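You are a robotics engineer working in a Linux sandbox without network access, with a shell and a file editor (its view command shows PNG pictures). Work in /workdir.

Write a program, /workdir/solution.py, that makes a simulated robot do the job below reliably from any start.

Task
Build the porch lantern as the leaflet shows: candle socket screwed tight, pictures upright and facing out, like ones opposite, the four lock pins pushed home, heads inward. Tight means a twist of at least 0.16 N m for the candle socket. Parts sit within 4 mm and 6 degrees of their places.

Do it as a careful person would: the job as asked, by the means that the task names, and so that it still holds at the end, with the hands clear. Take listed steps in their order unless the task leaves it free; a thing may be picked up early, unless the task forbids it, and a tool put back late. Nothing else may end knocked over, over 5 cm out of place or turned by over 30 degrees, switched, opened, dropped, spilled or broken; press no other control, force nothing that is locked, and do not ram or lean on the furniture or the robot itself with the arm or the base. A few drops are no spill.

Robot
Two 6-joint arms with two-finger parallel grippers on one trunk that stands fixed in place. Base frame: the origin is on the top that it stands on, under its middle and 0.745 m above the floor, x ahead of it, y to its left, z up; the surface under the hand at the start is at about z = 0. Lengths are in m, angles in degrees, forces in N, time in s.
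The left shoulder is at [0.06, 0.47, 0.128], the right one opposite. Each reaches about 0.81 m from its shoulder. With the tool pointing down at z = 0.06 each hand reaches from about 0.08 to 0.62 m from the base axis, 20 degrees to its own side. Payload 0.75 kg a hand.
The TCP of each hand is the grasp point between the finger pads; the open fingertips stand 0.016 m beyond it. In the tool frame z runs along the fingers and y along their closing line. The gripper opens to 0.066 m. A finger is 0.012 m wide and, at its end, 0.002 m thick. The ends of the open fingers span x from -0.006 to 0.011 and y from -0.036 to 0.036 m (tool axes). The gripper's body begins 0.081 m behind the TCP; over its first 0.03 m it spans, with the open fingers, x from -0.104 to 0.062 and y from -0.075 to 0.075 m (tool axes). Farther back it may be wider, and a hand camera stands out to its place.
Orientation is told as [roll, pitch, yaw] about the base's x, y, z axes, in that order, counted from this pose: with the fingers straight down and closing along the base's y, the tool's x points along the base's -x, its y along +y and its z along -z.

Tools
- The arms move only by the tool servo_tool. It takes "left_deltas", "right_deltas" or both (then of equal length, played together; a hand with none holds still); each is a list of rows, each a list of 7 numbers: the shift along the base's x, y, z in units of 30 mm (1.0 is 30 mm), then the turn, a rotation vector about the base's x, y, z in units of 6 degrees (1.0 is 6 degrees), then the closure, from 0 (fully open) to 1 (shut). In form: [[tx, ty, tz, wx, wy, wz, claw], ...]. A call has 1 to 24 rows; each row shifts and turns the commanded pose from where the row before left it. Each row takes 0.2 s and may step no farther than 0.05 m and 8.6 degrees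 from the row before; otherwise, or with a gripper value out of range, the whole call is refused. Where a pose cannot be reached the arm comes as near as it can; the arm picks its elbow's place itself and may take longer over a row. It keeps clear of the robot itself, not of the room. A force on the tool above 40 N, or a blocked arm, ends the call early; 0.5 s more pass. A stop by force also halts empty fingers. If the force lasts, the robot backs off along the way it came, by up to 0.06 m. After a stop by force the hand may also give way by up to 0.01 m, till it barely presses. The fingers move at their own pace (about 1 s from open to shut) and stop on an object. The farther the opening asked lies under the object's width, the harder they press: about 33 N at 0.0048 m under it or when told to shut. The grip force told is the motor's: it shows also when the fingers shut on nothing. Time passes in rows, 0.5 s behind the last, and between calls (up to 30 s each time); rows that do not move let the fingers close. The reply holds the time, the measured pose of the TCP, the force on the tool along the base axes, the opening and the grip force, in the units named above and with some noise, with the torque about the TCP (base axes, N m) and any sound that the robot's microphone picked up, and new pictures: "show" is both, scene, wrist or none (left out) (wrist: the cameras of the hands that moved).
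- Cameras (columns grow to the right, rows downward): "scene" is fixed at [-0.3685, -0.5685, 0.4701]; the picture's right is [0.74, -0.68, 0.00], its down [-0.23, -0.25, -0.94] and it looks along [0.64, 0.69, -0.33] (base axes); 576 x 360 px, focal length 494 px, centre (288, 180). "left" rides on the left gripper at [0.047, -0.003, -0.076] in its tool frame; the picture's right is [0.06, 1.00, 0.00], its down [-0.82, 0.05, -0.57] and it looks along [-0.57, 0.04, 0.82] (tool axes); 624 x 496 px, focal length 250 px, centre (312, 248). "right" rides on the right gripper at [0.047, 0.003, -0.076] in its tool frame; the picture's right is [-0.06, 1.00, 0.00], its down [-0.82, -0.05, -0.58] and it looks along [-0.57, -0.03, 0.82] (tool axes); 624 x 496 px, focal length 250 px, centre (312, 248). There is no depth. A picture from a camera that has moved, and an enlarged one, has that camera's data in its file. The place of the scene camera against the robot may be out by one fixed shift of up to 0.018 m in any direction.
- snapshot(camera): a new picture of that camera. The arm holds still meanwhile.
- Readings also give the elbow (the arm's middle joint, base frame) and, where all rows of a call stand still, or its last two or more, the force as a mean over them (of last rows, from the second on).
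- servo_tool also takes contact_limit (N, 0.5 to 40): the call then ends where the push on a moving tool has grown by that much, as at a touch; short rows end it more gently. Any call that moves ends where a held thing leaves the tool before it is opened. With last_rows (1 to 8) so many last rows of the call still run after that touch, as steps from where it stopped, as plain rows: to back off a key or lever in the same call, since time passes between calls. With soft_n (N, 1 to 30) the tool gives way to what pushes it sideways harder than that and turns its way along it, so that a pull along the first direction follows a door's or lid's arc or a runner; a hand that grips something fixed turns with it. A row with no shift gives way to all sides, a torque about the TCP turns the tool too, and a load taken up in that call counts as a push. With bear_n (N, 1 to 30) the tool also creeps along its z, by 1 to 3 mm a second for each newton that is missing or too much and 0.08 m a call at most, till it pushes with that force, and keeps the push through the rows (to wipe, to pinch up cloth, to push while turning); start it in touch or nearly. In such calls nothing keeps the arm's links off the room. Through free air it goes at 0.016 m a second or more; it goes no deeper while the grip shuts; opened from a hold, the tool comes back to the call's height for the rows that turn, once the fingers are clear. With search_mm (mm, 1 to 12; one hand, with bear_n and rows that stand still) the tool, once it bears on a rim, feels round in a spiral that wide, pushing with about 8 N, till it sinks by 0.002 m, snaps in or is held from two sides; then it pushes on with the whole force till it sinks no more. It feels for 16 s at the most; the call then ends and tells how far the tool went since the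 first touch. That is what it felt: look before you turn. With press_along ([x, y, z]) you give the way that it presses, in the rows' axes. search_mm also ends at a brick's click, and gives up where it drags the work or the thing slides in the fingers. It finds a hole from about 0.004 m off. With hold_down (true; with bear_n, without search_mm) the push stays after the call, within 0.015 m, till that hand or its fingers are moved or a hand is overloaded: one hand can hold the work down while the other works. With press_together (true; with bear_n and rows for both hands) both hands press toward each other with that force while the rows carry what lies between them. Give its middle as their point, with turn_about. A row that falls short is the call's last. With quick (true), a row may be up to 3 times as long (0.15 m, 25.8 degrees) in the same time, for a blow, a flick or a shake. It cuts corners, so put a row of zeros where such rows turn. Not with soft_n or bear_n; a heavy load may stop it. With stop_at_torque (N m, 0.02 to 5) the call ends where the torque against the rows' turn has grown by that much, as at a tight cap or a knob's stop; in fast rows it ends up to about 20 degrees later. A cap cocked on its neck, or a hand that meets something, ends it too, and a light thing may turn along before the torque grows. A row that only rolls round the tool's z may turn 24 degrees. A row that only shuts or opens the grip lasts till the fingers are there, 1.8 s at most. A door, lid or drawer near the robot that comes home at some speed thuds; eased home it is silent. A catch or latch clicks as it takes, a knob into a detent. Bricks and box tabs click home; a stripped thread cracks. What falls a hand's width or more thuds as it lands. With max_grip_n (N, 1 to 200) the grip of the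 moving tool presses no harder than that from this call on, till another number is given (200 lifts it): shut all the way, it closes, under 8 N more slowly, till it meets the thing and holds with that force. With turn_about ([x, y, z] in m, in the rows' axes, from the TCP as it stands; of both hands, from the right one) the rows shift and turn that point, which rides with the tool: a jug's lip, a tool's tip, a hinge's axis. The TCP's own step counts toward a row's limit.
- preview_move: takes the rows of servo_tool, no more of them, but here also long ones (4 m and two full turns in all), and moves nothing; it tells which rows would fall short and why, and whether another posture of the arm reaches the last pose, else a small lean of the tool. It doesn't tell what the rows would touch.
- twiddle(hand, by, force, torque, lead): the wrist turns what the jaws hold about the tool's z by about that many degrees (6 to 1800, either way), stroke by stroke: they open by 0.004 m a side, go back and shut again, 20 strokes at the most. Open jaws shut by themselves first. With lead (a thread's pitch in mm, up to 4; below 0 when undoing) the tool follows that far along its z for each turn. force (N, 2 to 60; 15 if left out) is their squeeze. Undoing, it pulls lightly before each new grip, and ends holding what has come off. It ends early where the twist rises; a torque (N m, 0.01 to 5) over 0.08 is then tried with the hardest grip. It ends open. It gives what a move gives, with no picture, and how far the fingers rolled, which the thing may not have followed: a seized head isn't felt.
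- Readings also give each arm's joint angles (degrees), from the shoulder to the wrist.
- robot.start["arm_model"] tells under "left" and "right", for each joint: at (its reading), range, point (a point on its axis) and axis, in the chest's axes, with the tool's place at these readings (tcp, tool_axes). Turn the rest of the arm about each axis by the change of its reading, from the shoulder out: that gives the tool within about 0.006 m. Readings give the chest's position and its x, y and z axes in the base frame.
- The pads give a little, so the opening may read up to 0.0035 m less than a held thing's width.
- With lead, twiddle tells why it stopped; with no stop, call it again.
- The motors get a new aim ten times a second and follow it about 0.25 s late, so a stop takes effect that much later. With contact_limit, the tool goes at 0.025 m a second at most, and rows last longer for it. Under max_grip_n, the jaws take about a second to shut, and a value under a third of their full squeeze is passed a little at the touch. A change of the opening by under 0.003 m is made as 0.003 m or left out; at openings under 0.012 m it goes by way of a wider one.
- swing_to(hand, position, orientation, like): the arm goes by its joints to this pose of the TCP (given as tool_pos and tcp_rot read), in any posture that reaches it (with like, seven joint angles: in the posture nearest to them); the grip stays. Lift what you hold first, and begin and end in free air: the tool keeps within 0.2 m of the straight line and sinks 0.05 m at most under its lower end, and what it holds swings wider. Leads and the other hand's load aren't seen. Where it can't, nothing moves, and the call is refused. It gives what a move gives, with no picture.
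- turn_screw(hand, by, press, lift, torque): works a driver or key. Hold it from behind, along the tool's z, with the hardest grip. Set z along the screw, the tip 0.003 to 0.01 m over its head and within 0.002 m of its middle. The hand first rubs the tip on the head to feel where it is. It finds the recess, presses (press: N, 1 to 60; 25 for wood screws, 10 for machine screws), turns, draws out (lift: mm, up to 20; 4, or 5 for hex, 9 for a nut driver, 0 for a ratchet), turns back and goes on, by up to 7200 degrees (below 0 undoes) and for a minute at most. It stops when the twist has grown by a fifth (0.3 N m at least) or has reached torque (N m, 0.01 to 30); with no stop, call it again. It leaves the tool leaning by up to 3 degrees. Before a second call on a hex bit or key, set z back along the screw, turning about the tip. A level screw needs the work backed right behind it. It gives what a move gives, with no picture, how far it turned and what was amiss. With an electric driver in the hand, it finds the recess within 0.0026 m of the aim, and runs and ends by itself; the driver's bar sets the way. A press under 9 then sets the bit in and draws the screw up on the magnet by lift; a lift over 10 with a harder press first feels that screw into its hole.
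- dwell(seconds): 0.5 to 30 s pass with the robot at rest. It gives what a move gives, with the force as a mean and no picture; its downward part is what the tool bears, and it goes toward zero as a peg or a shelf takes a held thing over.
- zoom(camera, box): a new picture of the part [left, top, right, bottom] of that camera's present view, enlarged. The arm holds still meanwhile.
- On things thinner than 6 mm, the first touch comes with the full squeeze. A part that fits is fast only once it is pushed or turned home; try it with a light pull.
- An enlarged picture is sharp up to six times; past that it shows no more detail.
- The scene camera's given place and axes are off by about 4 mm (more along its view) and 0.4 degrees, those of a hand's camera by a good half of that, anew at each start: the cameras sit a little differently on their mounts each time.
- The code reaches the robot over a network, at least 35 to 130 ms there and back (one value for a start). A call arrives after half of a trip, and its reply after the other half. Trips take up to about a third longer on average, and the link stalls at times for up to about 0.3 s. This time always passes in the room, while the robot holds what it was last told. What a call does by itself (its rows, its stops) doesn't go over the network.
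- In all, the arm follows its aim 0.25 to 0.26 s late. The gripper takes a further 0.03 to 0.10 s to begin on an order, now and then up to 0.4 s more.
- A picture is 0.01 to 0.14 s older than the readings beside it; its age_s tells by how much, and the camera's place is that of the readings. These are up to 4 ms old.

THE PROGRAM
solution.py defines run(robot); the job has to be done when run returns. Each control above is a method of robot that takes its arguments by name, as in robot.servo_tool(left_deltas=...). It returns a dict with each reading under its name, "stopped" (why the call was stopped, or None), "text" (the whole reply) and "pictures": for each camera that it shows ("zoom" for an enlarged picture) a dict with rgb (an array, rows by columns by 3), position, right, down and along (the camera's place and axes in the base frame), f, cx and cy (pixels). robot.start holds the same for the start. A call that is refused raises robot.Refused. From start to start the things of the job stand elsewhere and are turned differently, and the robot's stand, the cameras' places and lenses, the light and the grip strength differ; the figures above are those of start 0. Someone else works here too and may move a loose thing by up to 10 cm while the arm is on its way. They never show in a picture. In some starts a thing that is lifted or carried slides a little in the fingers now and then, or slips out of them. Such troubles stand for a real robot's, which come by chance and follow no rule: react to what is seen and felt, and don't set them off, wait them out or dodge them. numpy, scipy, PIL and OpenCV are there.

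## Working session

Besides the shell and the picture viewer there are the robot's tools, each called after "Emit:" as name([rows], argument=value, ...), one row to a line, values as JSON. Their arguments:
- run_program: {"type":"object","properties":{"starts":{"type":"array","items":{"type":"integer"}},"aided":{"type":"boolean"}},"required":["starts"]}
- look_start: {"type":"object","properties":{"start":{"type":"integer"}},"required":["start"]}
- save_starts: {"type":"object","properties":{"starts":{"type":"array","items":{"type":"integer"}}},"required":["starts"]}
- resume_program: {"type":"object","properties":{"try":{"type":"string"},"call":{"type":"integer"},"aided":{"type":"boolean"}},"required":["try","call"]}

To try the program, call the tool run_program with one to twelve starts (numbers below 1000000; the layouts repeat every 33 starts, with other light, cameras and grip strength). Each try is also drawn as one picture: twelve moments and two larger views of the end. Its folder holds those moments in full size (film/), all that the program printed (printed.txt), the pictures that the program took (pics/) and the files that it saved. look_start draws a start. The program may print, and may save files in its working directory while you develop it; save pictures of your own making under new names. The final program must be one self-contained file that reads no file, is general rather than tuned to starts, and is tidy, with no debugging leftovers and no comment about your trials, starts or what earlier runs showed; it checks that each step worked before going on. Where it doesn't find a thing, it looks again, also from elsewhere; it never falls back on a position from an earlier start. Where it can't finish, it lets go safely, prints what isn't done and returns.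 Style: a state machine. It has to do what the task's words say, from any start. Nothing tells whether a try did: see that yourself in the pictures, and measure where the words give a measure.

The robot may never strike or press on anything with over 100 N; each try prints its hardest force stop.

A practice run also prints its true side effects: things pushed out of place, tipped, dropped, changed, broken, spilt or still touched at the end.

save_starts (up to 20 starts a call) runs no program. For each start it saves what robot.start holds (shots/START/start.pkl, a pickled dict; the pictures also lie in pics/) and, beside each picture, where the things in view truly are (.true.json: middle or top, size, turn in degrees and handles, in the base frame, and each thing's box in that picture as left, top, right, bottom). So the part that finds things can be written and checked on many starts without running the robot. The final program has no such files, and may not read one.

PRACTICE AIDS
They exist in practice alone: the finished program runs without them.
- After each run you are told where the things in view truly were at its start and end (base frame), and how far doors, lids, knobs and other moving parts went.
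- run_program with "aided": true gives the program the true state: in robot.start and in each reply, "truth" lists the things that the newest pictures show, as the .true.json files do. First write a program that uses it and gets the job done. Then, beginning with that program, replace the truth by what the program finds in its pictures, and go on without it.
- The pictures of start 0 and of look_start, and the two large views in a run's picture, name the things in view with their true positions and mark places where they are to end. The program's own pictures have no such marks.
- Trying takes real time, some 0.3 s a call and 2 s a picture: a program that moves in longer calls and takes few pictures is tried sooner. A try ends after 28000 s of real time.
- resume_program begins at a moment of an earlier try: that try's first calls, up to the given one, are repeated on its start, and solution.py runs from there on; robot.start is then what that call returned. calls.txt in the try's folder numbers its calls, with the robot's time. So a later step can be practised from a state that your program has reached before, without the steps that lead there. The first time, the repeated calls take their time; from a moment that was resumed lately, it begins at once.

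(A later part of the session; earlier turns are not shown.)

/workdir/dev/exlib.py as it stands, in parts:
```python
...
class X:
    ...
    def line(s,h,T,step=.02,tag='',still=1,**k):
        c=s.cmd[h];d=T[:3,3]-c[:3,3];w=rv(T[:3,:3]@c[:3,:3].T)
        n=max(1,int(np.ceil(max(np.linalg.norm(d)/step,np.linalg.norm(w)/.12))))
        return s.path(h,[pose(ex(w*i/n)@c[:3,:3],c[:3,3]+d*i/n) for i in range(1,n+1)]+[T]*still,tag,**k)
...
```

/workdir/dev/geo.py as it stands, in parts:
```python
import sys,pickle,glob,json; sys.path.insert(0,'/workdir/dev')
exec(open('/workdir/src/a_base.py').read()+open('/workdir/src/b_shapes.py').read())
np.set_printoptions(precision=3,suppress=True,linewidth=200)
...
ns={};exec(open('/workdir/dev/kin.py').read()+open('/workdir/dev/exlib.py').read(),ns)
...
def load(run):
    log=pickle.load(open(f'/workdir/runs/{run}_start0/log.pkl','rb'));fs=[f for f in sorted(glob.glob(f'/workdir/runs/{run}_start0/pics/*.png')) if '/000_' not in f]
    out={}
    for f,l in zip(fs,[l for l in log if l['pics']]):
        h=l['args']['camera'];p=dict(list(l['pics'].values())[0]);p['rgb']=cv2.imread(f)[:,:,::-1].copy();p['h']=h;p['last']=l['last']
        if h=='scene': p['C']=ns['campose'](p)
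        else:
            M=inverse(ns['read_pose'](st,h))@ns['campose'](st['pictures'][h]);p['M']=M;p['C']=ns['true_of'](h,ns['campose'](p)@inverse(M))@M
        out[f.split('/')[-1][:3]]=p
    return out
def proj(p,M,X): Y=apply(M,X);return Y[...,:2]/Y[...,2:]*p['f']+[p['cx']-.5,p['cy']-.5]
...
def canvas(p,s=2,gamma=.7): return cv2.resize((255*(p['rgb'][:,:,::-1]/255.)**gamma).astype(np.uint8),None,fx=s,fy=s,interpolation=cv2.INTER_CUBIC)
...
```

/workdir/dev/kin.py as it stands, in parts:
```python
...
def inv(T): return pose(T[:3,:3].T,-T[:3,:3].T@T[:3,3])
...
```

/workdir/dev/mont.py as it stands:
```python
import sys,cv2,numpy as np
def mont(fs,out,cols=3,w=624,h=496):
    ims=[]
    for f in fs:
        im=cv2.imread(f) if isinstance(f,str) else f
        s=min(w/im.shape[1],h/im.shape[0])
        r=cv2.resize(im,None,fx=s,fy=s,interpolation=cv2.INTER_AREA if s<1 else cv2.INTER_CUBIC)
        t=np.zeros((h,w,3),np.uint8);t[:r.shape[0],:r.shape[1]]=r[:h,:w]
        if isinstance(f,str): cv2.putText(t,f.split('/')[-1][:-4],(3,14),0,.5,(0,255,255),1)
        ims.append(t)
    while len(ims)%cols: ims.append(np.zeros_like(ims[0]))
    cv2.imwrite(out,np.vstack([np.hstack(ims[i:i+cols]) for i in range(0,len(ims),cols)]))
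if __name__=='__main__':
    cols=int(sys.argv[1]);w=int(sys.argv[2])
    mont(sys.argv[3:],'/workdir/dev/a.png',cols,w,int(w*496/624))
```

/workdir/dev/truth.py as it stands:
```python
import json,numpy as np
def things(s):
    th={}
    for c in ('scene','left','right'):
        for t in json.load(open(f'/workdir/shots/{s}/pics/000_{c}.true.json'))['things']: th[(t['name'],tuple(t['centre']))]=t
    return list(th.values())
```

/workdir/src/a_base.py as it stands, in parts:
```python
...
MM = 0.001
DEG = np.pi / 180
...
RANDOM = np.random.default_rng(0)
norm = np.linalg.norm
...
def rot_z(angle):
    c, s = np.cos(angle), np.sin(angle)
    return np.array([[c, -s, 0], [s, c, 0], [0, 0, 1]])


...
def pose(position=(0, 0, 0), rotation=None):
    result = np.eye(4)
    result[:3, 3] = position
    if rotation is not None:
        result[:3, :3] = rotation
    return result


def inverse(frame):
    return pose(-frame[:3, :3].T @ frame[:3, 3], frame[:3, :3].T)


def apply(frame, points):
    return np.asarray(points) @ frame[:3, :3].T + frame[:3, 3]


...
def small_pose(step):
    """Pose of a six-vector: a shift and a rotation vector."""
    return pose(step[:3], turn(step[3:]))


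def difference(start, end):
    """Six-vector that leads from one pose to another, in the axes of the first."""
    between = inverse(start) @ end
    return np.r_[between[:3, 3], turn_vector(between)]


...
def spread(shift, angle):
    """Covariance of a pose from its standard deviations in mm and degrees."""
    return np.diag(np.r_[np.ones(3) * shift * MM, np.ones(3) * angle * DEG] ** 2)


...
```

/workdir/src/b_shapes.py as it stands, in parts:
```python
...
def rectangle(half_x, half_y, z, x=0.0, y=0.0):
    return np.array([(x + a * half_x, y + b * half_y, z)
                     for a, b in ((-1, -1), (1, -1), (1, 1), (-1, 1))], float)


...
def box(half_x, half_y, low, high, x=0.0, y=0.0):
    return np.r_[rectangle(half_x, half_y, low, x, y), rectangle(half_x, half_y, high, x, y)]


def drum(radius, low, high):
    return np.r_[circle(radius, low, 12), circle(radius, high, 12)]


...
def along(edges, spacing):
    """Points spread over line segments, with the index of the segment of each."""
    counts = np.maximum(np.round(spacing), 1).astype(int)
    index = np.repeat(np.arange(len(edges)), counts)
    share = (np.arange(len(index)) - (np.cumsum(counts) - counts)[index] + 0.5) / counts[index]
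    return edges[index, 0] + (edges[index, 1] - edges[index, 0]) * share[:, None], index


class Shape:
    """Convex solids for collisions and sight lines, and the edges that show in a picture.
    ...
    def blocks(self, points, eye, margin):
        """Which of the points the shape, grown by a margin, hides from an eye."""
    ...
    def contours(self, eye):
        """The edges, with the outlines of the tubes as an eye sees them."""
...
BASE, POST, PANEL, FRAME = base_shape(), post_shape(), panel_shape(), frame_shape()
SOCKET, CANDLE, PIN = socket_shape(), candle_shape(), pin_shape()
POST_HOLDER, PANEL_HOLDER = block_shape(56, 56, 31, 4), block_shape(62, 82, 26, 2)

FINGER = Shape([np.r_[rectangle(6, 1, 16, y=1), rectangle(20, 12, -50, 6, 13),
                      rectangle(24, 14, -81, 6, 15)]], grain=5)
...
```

View /workdir/dev/a.png

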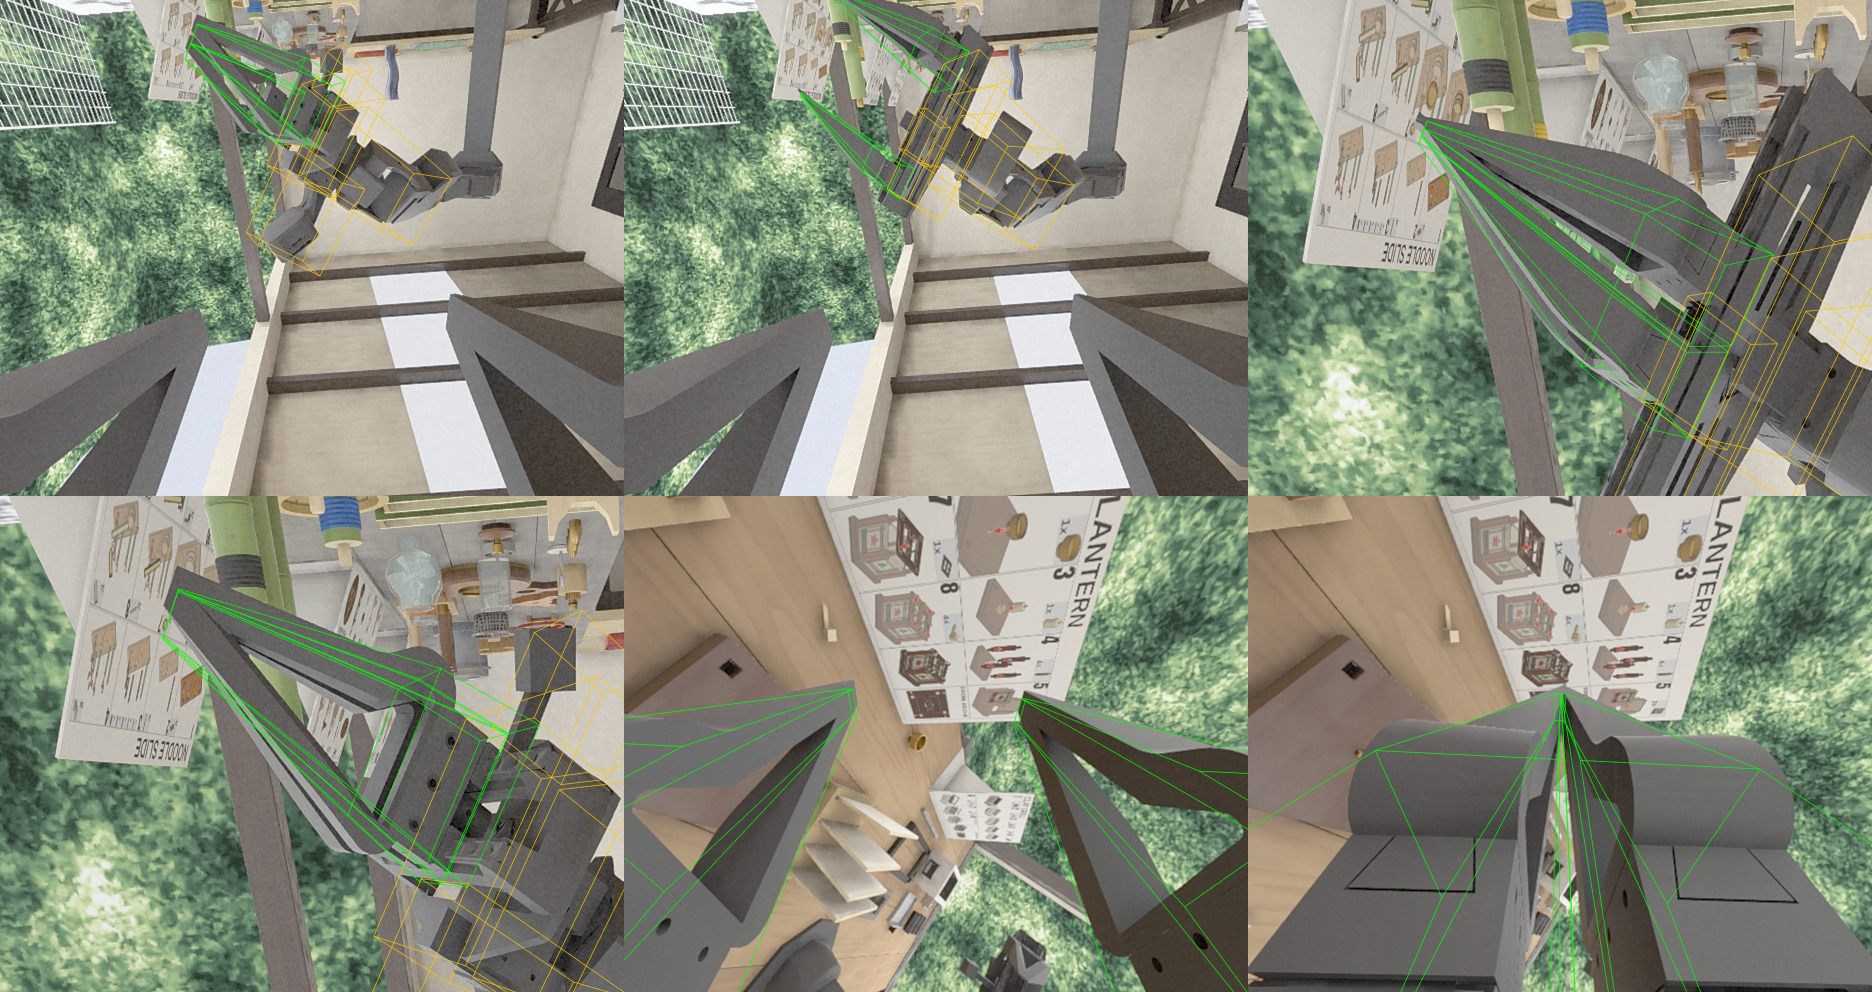

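```bash
cd /workdir; cat > dev/t.py <<'E'
exec(open('/workdir/dev/geo.py').read())
P=load('007');ims=[]
for k,ax,zr,ar,s in (('016',0,(-100,30),(-55,75),5),('013',1,(-100,30),(-65,65),5),('004',0,(-240,20),(-130,130),2.5),('007',1,(-240,20),(-130,130),2.5)):
    p=P[k];g='left';T=ns['true_of'](g,ns['read_pose'](p['last'],g))@inverse(ns['_cal'](g)[1]);M=inverse(p['C'])@T
    a,z=np.meshgrid(np.arange(ar[0],ar[1],1/s),np.arange(zr[0],zr[1],1/s));X=np.zeros(a.shape+(3,));X[...,ax]=a;X[...,2]=z
    u=proj(p,M,X*MM).astype(np.float32);im=cv2.remap(canvas(p,1,.55),u[...,0],u[...,1],cv2.INTER_CUBIC);st_=10 if s==5 else 20
    for v in range(-300,200,st_):
        x=int((v-ar[0])*s);y=int((v-zr[0])*s);o=im.copy();cv2.line(o,(x,0),(x,999),(0,255,255),1);cv2.line(o,(0,y),(999,y),(0,255,255),1);im=cv2.addWeighted(im,.65,o,.35,0)
        cv2.putText(im,str(v),(x+1,10),0,.35,(0,0,255),1);cv2.putText(im,str(v),(1,y-1),0,.35,(0,0,255),1)
    ims.append(im)
mont(ims,'/workdir/dev/a.png',2,650,650)
E
python dev/t.py
```

```text
(no output)
```

View /workdir/dev/a.png

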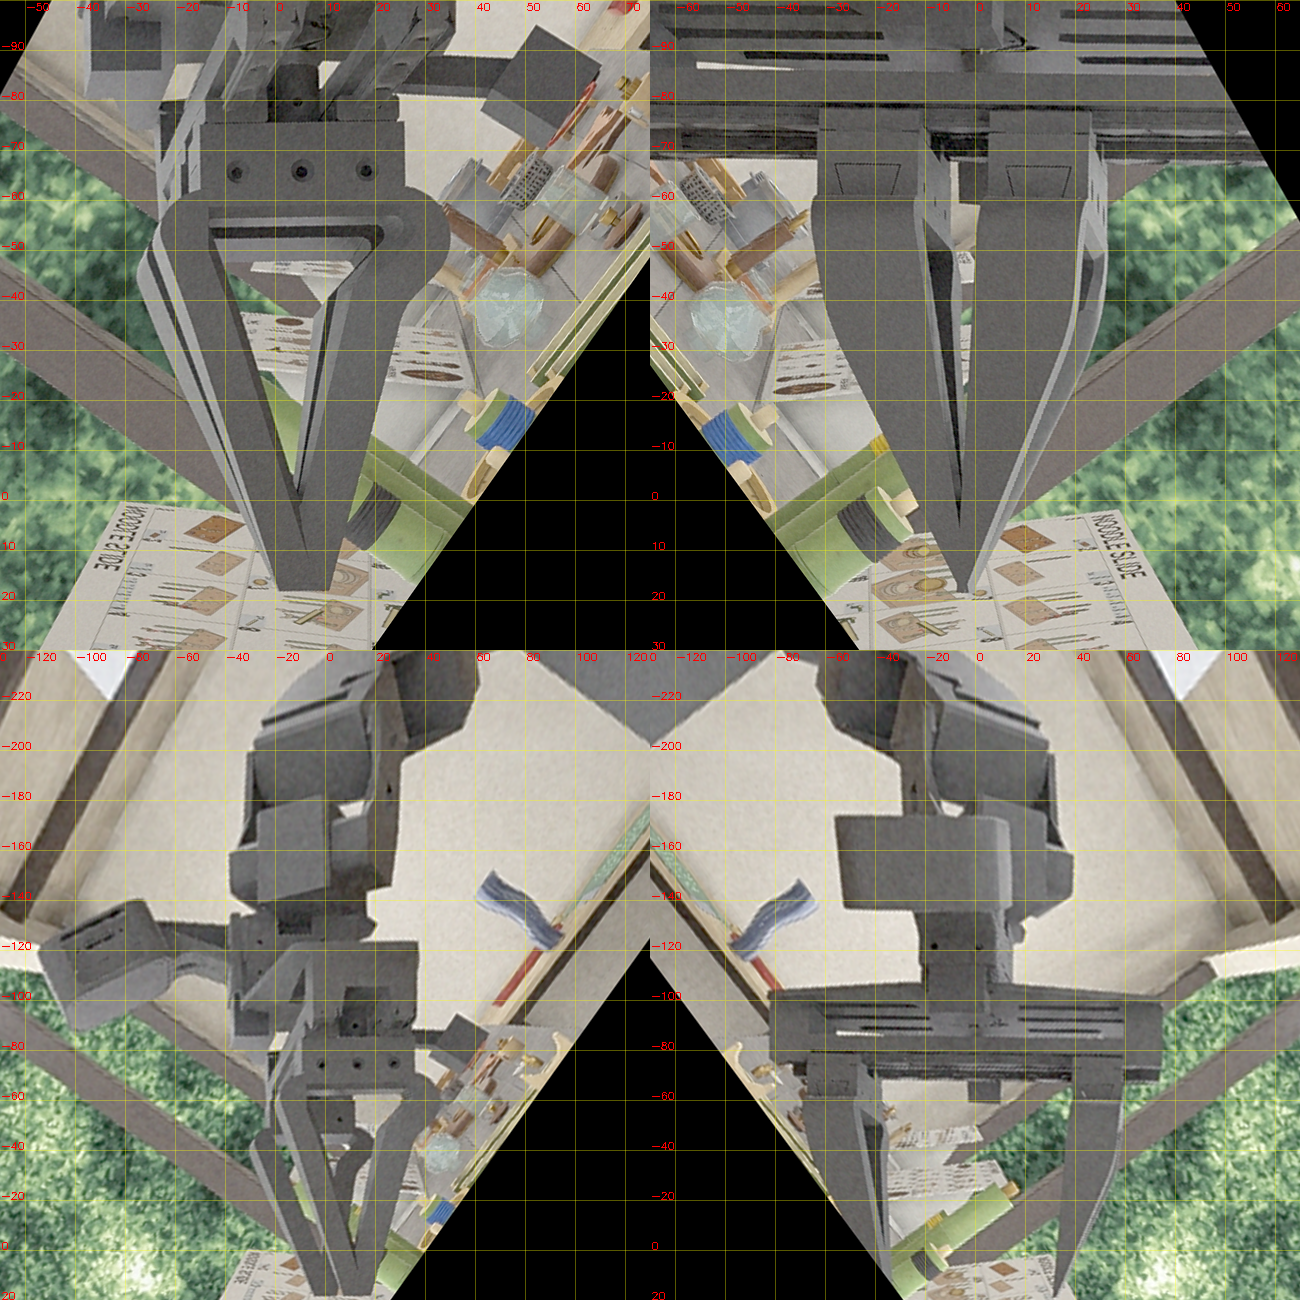

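```bash
cd /workdir; python - <<'E'
s=open('src/b_shapes.py').read()
i=s.index('FINGER = Shape');s=s[:i]+'''FINGER = Shape([np.r_[rectangle(6, 1, 16, 2.5, 1), rectangle(29, 12, -45, 2.5, 15),
                      rectangle(29, 12.5, -58, 2.5, 16), rectangle(22, 12, -78, 2.5, 16)]], grain=5)
PALM = Shape([box(30, 76, -108, -77), box(30, 24, -140, -84, -87), box(22, 14, -96, -70, 44),
              box(50, 30, -135, -85, -15), drum(55, -178, -130), drum(42, -235, -178)], grain=12)
FOREARM_LINK = Shape([box(28, 32, -30, 300)], grain=20)
UPPER_LINK = Shape([np.r_[box(30, 40, -30, 300), box(30, 40, 270, 330, 60)]], grain=25)


'''
open('src/b_shapes.py','w').write(s)
E
cat > src/c_vision.py <<'E'
# ---------------------------------------------------------------- pictures

BINS = 8
OPPONENT = np.array([[1 / 3, 1 / 3, 1 / 3], [1.2, -1.2, 0], [0.5, 0.5, -1]], np.float32)


class Picture:
    """One camera picture with the edge measurements that are made in it."""

    def __init__(self, data, camera=None):
        self.camera = camera
        self.rgb = np.asarray(data['rgb'])[..., :3]
        self.focal = data['f']
        self.centre = np.array([data['cx'], data['cy']]) - 0.5
        self.size = np.array(self.rgb.shape[1::-1])
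        self.channels = cv2.GaussianBlur(self.rgb.astype(np.float32), (0, 0), 0.7) @ OPPONENT.T
        self.maps = {}

    def project(self, points):
        """Pixels of points in the camera's frame; points behind it land far outside."""
        depth = points[..., 2:]
        pixels = points[..., :2] / np.maximum(depth, 0.005) * self.focal + self.centre
        return np.where(depth > 0.005, pixels, -1e4)

    def contains(self, pixels, border=3):
        return ((pixels > border) & (pixels < self.size - 1 - border)).all(-1)

    def edge_map(self, level):
        """Edge strength by direction, pooled over blocks of `level` pixels."""
        if 0 not in self.maps:
            dx, dy = (cv2.Sobel(self.channels, -1, *order) / 4 for order in ((1, 0), (0, 1)))
            xx, yy, xy = (dx * dx).sum(2), (dy * dy).sum(2), (dx * dy).sum(2)
            light = cv2.blur(self.channels[..., 0], (5, 5)) + 25
            strength = np.clip((np.sqrt(xx + yy) / light - 0.03) / 0.15, 0, 1)
            angle = np.arctan2(2 * xy, xx - yy) / 2
            self.maps[0] = [strength * np.cos(angle - np.float32(k * np.pi / BINS)) ** 12
                            for k in range(BINS)]
        if level not in self.maps:
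            layers = []
            for layer in self.maps[0]:
                layer = cv2.dilate(layer, np.ones((level | 1, level | 1)))
                layer = cv2.resize(layer, None, fx=1 / level, fy=1 / level,
                                   interpolation=cv2.INTER_AREA)
                layer = cv2.GaussianBlur(layer, (0, 0), 1.2) - 0.7 * cv2.blur(layer, (11, 11))
                layers.append(np.pad(layer, 1))
            self.maps[level] = np.array(layers)
        return self.maps[level]

    def edge_score(self, pixels, normals, level):
        """How well an edge of the given direction shows at each pixel."""
        layers = self.edge_map(level)
        bins = np.round(np.arctan2(normals[..., 1], normals[..., 0]) / np.pi * BINS).astype(int)
        cells = np.clip((pixels + 0.5) / level + 1, 0, np.array(layers.shape[:0:-1]) - 1).astype(int)
        return layers[bins % BINS, cells[..., 1], cells[..., 0]]

    def edges_near(self, pixels, normals, reach):
        """Offsets and strengths of the edges met along each normal."""
        steps = np.arange(-np.ceil(reach) - 2, np.ceil(reach) + 2.1, 0.5)
        tangents = normals[:, ::-1] * [1, -1]
        rows = []
        for side in (-2, -1, 0, 1, 2):
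            grid = (pixels + side * tangents)[:, None] + normals[:, None] * steps[:, None]
            rows.append(cv2.remap(self.channels, grid.astype(np.float32), None, cv2.INTER_CUBIC,
                                  borderMode=cv2.BORDER_REPLICATE))
        profile = np.mean(rows, 0)
        slope = norm(profile[:, 4:] - profile[:, :-4], axis=2)
        slant = norm((rows[3] + rows[4] - rows[0] - rows[1])[:, 3:-3] / 3, axis=2)
        light = (profile[:, 5:-1, 0] + profile[:, 1:-5, 0]) / 2 + 25
        before, middle, after = slope[:, :-2], slope[:, 1:-1], slope[:, 2:]
        peak = (middle > before) & (middle >= after)
        offsets = steps[3:-3] + 0.25 * (before - after) / np.minimum(before - 2 * middle + after, -1e-6)
        strength = np.clip(((middle - slant) / light - 0.02) / 0.06, 0, 1)
        return np.where(peak, offsets, 0), strength * peak


class EdgeSamples:
    """Points on the visible edges of a shape, and how they move in the picture with its pose."""

    def __init__(self, picture, shape, relative, hidden):
        eye = inverse(relative)[:3, 3]
        lines = shape.contours(eye)
        length = norm(lines[:, 1] - lines[:, 0], axis=1)
        depth = np.maximum(apply(relative, lines)[..., 2].mean(1), 0.04)
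        ends = picture.project(apply(relative, lines))
        span = np.minimum(norm(ends[:, 1] - ends[:, 0], axis=1), length / depth * picture.focal)
        points, index = along(lines, span / 6)
        keep = picture.contains(picture.project(apply(relative, points)))
        keep[keep] = ~(shape.blocks(points[keep], eye, -0.2 * MM) | hidden(points[keep]))
        self.points, index = points[keep], index[keep]
        self.spacing = (length / np.maximum(np.round(span / 6), 1))[index]
        seen = apply(relative, self.points)
        self.pixels = picture.project(seen)
        self.scale = picture.focal / seen[:, 2]
        rays = np.zeros((len(seen), 2, 3))
        rays[:, 0, 0] = rays[:, 1, 1] = 1
        rays[:, :, 2] = -seen[:, :2] / seen[:, 2:]
        shifts = rays @ relative[:3, :3] * self.scale[:, None, None]
        self.motion = np.concatenate([shifts, np.cross(self.points[:, None], shifts)], axis=2)
        tangents = (shifts @ (lines[index, 1] - lines[index, 0])[..., None])[..., 0]
        self.normals = tangents[:, ::-1] * [1, -1] / (norm(tangents, axis=1, keepdims=True) + 1e-12)
        self.across = (self.normals[:, None] @ self.motion)[:, 0]

    def __len__(self):
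        return len(self.points)

    def doubt(self, covariance):
        """Typical standard deviation of the edges' places, in pixels."""
        return np.sqrt(np.percentile(((self.across @ covariance) * self.across).sum(1), 80))


class Fit:
    """A shape's pose in a camera's frame, found from the edges near a first guess."""

    def __init__(self, picture, shape, expected, covariance, hidden, guess):
        self.relative, self.support, self.count, self.merit = guess, 0.0, 0, -np.inf
        stiffness = np.linalg.inv(covariance + spread(0.05, 0.02))
        for widths in ((3, 2.2, 1.6, 1.2, 1), (1.4, 1, 1)):
            samples = EdgeSamples(picture, shape, self.relative, lambda p: hidden(p, self.relative))
            if len(samples) < 10:
                return
            tolerance = np.hypot(0.6, 0.2 * MM * samples.scale)
            variance = 0.4 ** 2 + (0.2 * MM * samples.scale) ** 2 * np.maximum(1, 10 * MM / samples.spacing)
            offsets, strength = picture.edges_near(samples.pixels, samples.normals,
                                                   min(2.5 * widths[0] * tolerance.max(), 14))
            pull, step = stiffness @ difference(self.relative, expected), np.zeros(6)
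            for width in widths:
                miss = (offsets - (samples.across @ step)[:, None]) / (width * tolerance[:, None])
                match = strength * np.exp(-miss ** 2 / 2)
                total = match.sum(1) + 1e-9
                weighted = samples.across.T * (total / (total + 0.3) / variance)
                self.information = weighted @ samples.across
                self.gradient = weighted @ ((match * offsets).sum(1) / total)
                step = np.linalg.solve(self.information + stiffness, self.gradient + pull)
            self.gradient = self.gradient - self.information @ step
            self.relative = self.relative @ small_pose(step)
        self.samples, self.matches = samples, match.max(1)
        self.support, self.count = self.matches.mean(), len(samples)
        offset = difference(expected, self.relative)
        self.surprise = np.sqrt(offset @ stiffness @ offset)
        self.merit = self.support - 0.008 * self.surprise ** 2


def first_guesses(picture, samples, covariance, count=3):
    """Pose offsets within a covariance at which the edges match best, coarse to fine."""
    doubt = samples.doubt(covariance)
    if doubt < 1.5:
        return []
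    some = np.linspace(0, len(samples) - 1, min(len(samples), 140)).astype(int)
    pixels, normals = samples.pixels[some], samples.normals[some]
    motion, across = samples.motion[some], samples.across[some]
    root = np.linalg.cholesky(covariance + spread(0.01, 0.01))
    gains, axes = np.linalg.eigh((across @ root).T @ (across @ root) / len(some))
    draws = RANDOM.normal(size=(2500, 6)) * 1.3
    levels = [level for level in (8, 4, 2) if doubt > 2.5 * level or level == 2] + [2, 1]
    for level in levels:
        moved = pixels + (motion @ (root @ draws.T)).transpose(2, 0, 1)
        score = picture.edge_score(moved, normals, level).mean(1) - 0.002 * (draws ** 2).sum(1)
        order = np.argsort(-score)[:400]
        places, leaders = draws[order] @ (across @ root).T, []
        free = np.ones(len(order), bool)
        while free.any() and len(leaders) < 12:
            first = free.argmax()
            leaders.append(draws[order[first]])
            free &= np.sqrt(((places - places[first]) ** 2).mean(1)) > 1.5 * level
        jitter = np.minimum(0.6, 0.8 * level / np.sqrt(np.maximum(gains, 1e-9)))
        draws = np.repeat(leaders, 100, axis=0)
        draws += RANDOM.normal(size=draws.shape) * jitter @ axes.T * RANDOM.random((len(draws), 1))
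    return [root @ leader for leader in leaders[:count]]


def fit_shape(picture, shape, expected, covariance, hidden):
    """The best fit of a shape near its expected pose, or None where too little of it shows."""
    samples = EdgeSamples(picture, shape, expected, lambda points: hidden(points, expected))
    if len(samples) < 10:
        return None
    guesses = [np.zeros(6)] + first_guesses(picture, samples, covariance)
    fits = [Fit(picture, shape, expected, covariance, hidden, expected @ small_pose(guess))
            for guess in guesses]
    best = max(fits, key=lambda fit: fit.merit)
    return best if best.count else None


E
cat >> dev/geo.py <<'E'
exec(open('/workdir/src/c_vision.py').read())
from truth import things
def show(im,fit,s=2):
    for u,n,m in zip(fit.samples.pixels,fit.samples.normals,fit.matches):
        t=np.array([n[1],-n[0]])*1.5;a,b=((u-t+.5)*s-.5)*16,((u+t+.5)*s-.5)*16
        cv2.line(im,tuple(a.astype(int)),tuple(b.astype(int)),(0,int(255*min(1,2*m)),int(255*min(1,2-2*m))),1,cv2.LINE_AA,4)
def bodies0():
    out=[]
    for t in things(0):
        n=t['name'];c=np.array(t['centre']);R=rot_z(t['yaw']*DEG);c[2]=t['foot_top_z'][0]
        k={'lantern base':'base','battery candle':'candle','grooved post':'post','lock pin':'pin','maple panel':'panel','pine panel':'panel','lantern frame':'frame','candle socket':'socket','panel holder':'rack','post holder':'holder'}[n]
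        T=pose(c,R)@pose({'post':(0,0,.022),'pin':(-.008,0,0)}.get(k,(0,0,0)));out.append((k,T))
    return out+[('holder',pose((.403,.251,0),rot_z(-97*DEG)))]
SH=dict(base=BASE,candle=CANDLE,post=POST,pin=PIN,panel=PANEL,frame=FRAME,socket=SOCKET,rack=PANEL_HOLDER,holder=POST_HOLDER)
def occluder(p,B,me):
    occ=[(inverse(p['C'])@T,SH[k],.5*MM) for k,T in B if T is not me]
    if p['h']!='scene':
        w=p['last'][p['h']+'_grip_width']
        for s in(1,-1): occ.append((inverse(p['M'])@pose((0,s*w/2,0),np.diag([1.,s,1])),FINGER,3*MM))
    def hidden(X,rel):
        Y=apply(rel,X);h=np.zeros(len(X),bool)
        for T,sh,m in occ: I=np.linalg.inv(T);h|=sh.blocks(apply(I,Y),I[:3,3],m)
        return h
    return hidden
E
cat > dev/t.py <<'E'
exec(open('/workdir/dev/geo.py').read())
import time
P=load('007');ims=[];B=bodies0()
for key in sys.argv[1:]:
    p=P[key];pic=Picture(p);im=canvas(p);t0=time.time()
    for k,T in B:
        rel=inverse(p['C'])@T;f=fit_shape(pic,SH[k],rel,spread(2,[1,1,2] if k!='panel' else [3,1,1]),occluder(p,B,T))
        if f: print(key,k,f.count,round(f.support,2),difference(rel,f.relative)*np.r_[[1e3]*3,[1/DEG]*3]);show(im,f)
    print('t',time.time()-t0);ims.append(im)
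mont(ims,'/workdir/dev/a.png',2,936,744)
E
python dev/t.py 021 038 086 059
```

```text
021 base 82 0.83 [ 0.3152  0.0679 -1.06    0.8142 -0.2181 -0.2155]
021 post 124 0.79 [-0.6944  1.2733 -0.7823  0.9355 -0.1314 -0.2862]
021 post 129 0.9 [ 0.7638  1.8125 -0.9753 -0.0221 -0.185  -0.4643]
021 post 141 0.73 [-0.5555 -0.6496 -0.8035  0.257  -0.1673  0.5662]
021 post 186 0.84 [ 1.2727  0.4209 -0.7866 -0.0984 -0.4958 -0.7624]
021 pin 34 0.28 [-1.8103  1.1233  0.4667 -0.1584 -0.0024 -0.2059]
021 holder 38 0.94 [-1.5831 -0.3513 -2.3514  0.8326  0.1517 -0.0039]
t 0.5431780815124512
038 frame 358 0.59 [ 1.9818 -0.7443 -2.7238 -0.1988 -0.0272 -0.3686]
038 holder 61 0.89 [-1.3043 -1.4331 -1.4929  0.403  -0.9197 -0.0612]
t 0.35218191146850586
086 base 72 0.89 [-2.5249 -1.0334 -1.7604 -0.505  -0.0633  0.0175]
086 panel 200 0.78 [-2.418   4.2202 -2.7769  0.2787  0.7398 -0.5367]
086 panel 177 0.91 [ 0.581   4.8085 -2.5462  3.5127 -0.3525 -0.6538]
086 panel 148 0.81 [ 1.1654  1.0281 -2.0647 -1.4589 -0.447  -0.7034]
086 panel 169 0.81 [ 0.2104  5.6417 -2.7519  3.5049 -0.2999 -0.6371]
086 socket 93 0.72 [-3.1137  0.4881 -0.5513  0.1297  1.3753  0.0029]
086 rack 47 0.91 [ 0.3947  0.2589 -1.2693  0.3129 -0.0004 -0.6697]
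t 0.5423893928527832
059 pin 201 0.23 [ 0.1272 -1.3574 -0.1051  0.2828  0.0247 -0.9864]
t 0.30159902572631836
```

View /workdir/dev/a.png

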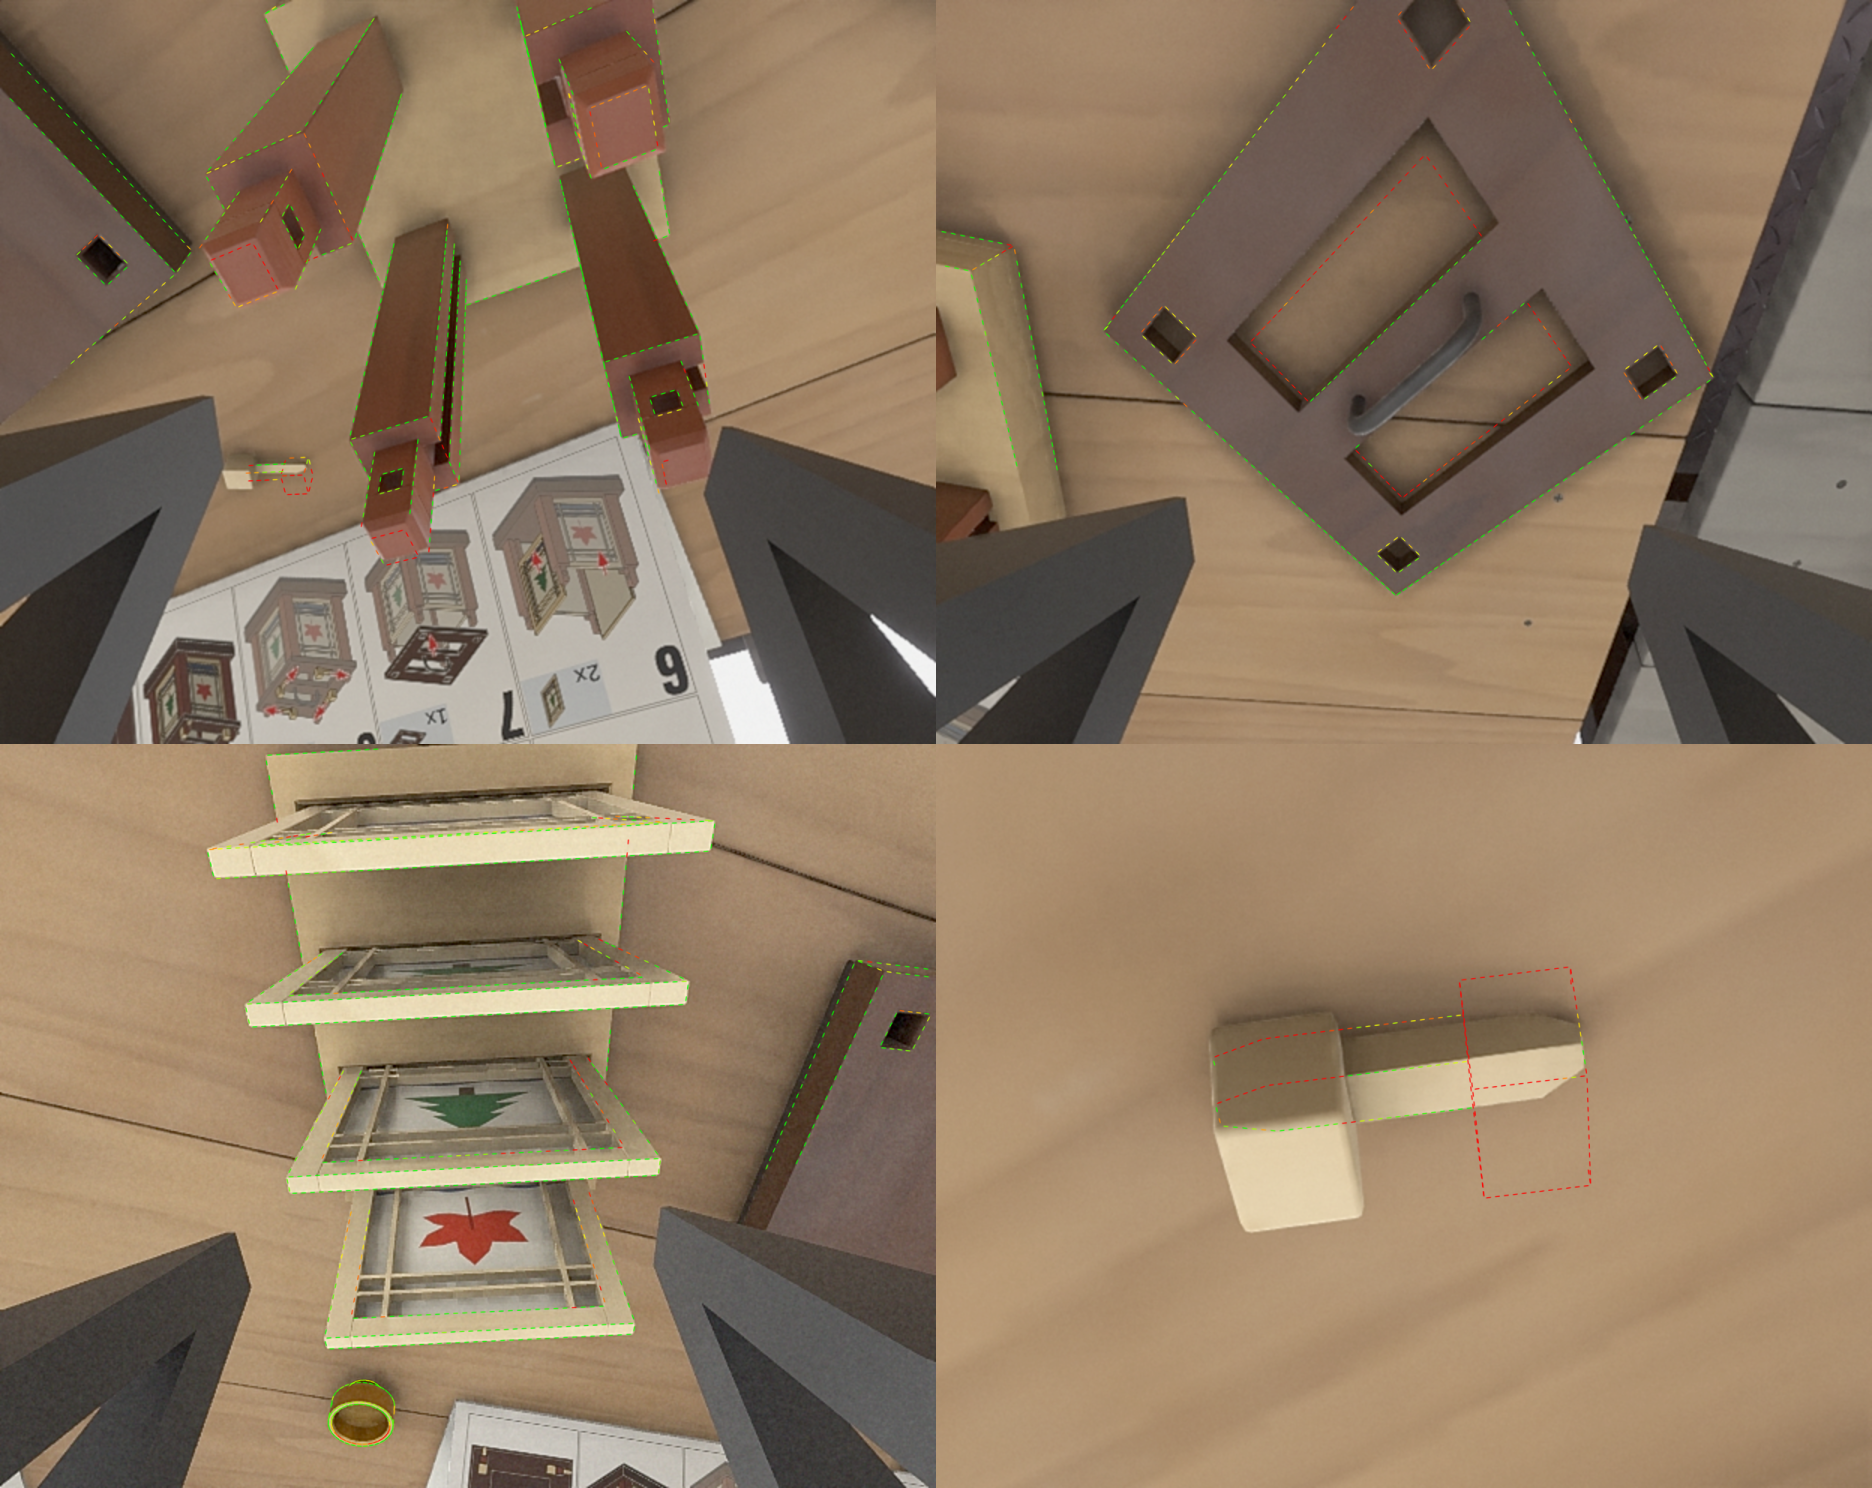

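```bash
cd /workdir; sed -i "s/T=pose(c,R)@pose({'post':(0,0,.022),'pin':(-.008,0,0)}.get(k,(0,0,0)))/T=pose(c,R@rot_z(np.pi*(k=='pin')))@pose({'post':(0,0,.022),'pin':(-.008,0,0)}.get(k,(0,0,0)))/" dev/geo.py
cat > dev/dims.py <<'E'
exec(open('/workdir/dev/geo.py').read())
import inspect
P=load('007');Q=load('011');R6=load('006');B=bodies0()
kind=sys.argv[1];fn=globals()[kind+'_shape'];par={k:v.default for k,v in inspect.signature(fn).parameters.items()}
par.update(eval('dict('+(sys.argv[3] if len(sys.argv)>3 else '')+')'));SH[kind]=fn(**par)
pics={'post':['021','023','027','033'],'frame':['038','043'],'candle':['049'],'pin':['054','059','021'],'socket':['076','081','086'],'panel':['086','090'],'base':['065','070','049']}[kind]
cases=[(P[k],T,B) for k in pics for kk,T in B if kk==kind]
if kind=='base': cases+=[(p,B[[k for k,T in B].index('base')][1],B) for p in list(R6.values())[::3]]
if kind in('post','panel'):
    h,G,keys=('left',pose((.3672,.2232,.155),ns['tool'](-7,20)),['022','023','025','027']) if kind=='post' else ('right',pose((.2515,-.2345,.138),ns['tool'](107,20)),['062','063','065','068'])
    T0=min((T for k,T in B if k==kind),key=lambda T:norm(T[:2,3]-G[:2,3]))
    for k in keys: T=ns['true_of'](h,ns['read_pose'](Q[k]['last'],h))@inverse(G)@T0;cases.append((Q[k],T,[(kind,T)]))
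L=[]
for p,T,BB in cases:
    pic=Picture(p);oc=occluder(p,BB,T);rel=inverse(p['C'])@T;S=spread(2.5,[3,1.5,2]);f=fit_shape(pic,SH[kind],rel,S,oc)
    if f and f.support>.3: L.append([p,pic,oc,f.relative,rel,S])
def score(par,keep=False):
    sh=fn(**par);fs=[Fit(l[1],sh,l[4],l[5],l[2],l[3]) for l in L]
    if keep:
        for l,f in zip(L,fs): l[3]=f.relative
        return fs
    return sum(f.support*w for f,w in zip(fs,W))/sum(W)
W=[f.count*min(1,np.median(f.samples.scale)/3000) for f in score(par,True)]
for steps in ((-3,-2,-1,0,1,2,3),(-.6,-.3,0,.3,.6),(-.2,0,.2)):
    for k in sys.argv[2].split(','):
        sc=[score({**par,k:max(0,par[k]+d)}) if par[k]+d>.3 or k=='low' else 0 for d in steps];par[k]=round(par[k]+steps[int(np.argmax(sc))],2);score(par,True)
print(kind,par,round(score(par),3));ims=[]
fs=score(par,True);seen={}
for l,f in zip(L,fs): show(seen.setdefault(id(l[0]),canvas(l[0])),f)
print([round(f.support,2) for f in fs])
for i,im in enumerate(seen.values()): cv2.imwrite(f'/workdir/dev/d_{kind}{i}.png',im)
E
(python dev/dims.py post body,top,foot,tenon,groove,bevel,hole,hole_low,hole_high; python dev/dims.py socket bore,neck,low; python dev/dims.py candle height; python dev/dims.py base low,mortise,stud) > dev/o1.txt 2>&1 &
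(python dev/dims.py frame thick,hole,window,bar window=45;python dev/dims.py pin back,half,height,shank,low,high,taper,tip; python dev/dims.py panel stile,low,high,thick,height) > dev/o2.txt 2>&1; wait; cat dev/o1.txt dev/o2.txt; ls dev/d_*
```

```text
post {'half': 11, 'body': 137.8, 'top': 169, 'foot': 22.3, 'tenon': 6, 'groove': 3.4, 'bevel': 1.4, 'hole': 3, 'hole_low': 11.7, 'hole_high': 19} 0.884
[np.float64(0.84), np.float64(0.91), np.float64(0.84), np.float64(0.9), np.float64(0.86), np.float64(1.0), np.float64(0.87), np.float64(0.87), np.float64(0.93), np.float64(0.73), np.float64(0.89), np.float64(0.96), np.float64(0.84), np.float64(0.88), np.float64(0.92)]
socket {'radius': 21, 'bore': 21, 'neck': 12, 'low': 13} 0.943
[np.float64(0.98), np.float64(0.91), np.float64(0.94)]
candle {'radius': 17, 'height': 56} 0.561
[np.float64(0.56)]
<string>:122: RuntimeWarning: divide by zero encountered in divide
base {'half': 80, 'low': 8.7, 'mortise': 6.9, 'stud': 4} 0.82
[np.float64(0.78), np.float64(0.86), np.float64(0.89), np.float64(0.76), np.float64(0.83), np.float64(0.77), np.float64(0.85), np.float64(0.77), np.float64(0.74), np.float64(0.7), np.float64(0.81), np.float64(0.85), np.float64(0.88), np.float64(0.77), np.float64(0.81)]
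frame {'half': 76, 'thick': 14.4, 'hole': 6.6, 'window': 46.1, 'bar': 12, 'bow': 22, 'top': 44} 0.899
[np.float64(0.9), np.float64(0.9)]
pin {'back': 13.6, 'half': 5.6, 'height': 17.2, 'shank': 2.5, 'low': 1, 'high': 6.8, 'taper': 22.6, 'tip': 1.1} 0.742
[np.float64(0.7), np.float64(0.79), np.float64(0.6)]
panel {'half': 53, 'thick': 2.5, 'height': 138.8, 'stile': 9, 'low': 10, 'high': 9.7} 0.822
[np.float64(0.77), np.float64(0.92), np.float64(0.95), np.float64(0.9), np.float64(0.96), np.float64(0.95), np.float64(0.74), np.float64(0.93), np.float64(0.77), np.float64(0.89), np.float64(0.8), np.float64(0.47)]
dev/d_base0.png
dev/d_base1.png
dev/d_base10.png
dev/d_base11.png
dev/d_base12.png
dev/d_base13.png
dev/d_base14.png
dev/d_base2.png
dev/d_base3.png
dev/d_base4.png
dev/d_base5.png
dev/d_base6.png
dev/d_base7.png
dev/d_base8.png
dev/d_base9.png
dev/d_candle0.png
dev/d_frame0.png
dev/d_frame1.png
dev/d_panel0.png
dev/d_panel1.png
dev/d_panel2.png
dev/d_panel3.png
dev/d_panel4.png
dev/d_panel5.png
dev/d_pin0.png
dev/d_pin1.png
dev/d_pin2.png
dev/d_post0.png
dev/d_post1.png
dev/d_post2.png
dev/d_post3.png
dev/d_post4.png
dev/d_post5.png
dev/d_post6.png
dev/d_post7.png
dev/d_socket0.png
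dev/d_socket1.png
dev/d_socket2.png
```

```bash
cd /workdir/dev; python mont.py 3 660 d_post2.png d_post4.png d_post6.png d_pin0.png d_pin1.png d_socket1.png d_candle0.png d_base2.png d_panel3.png
```

```text
(no output)
```

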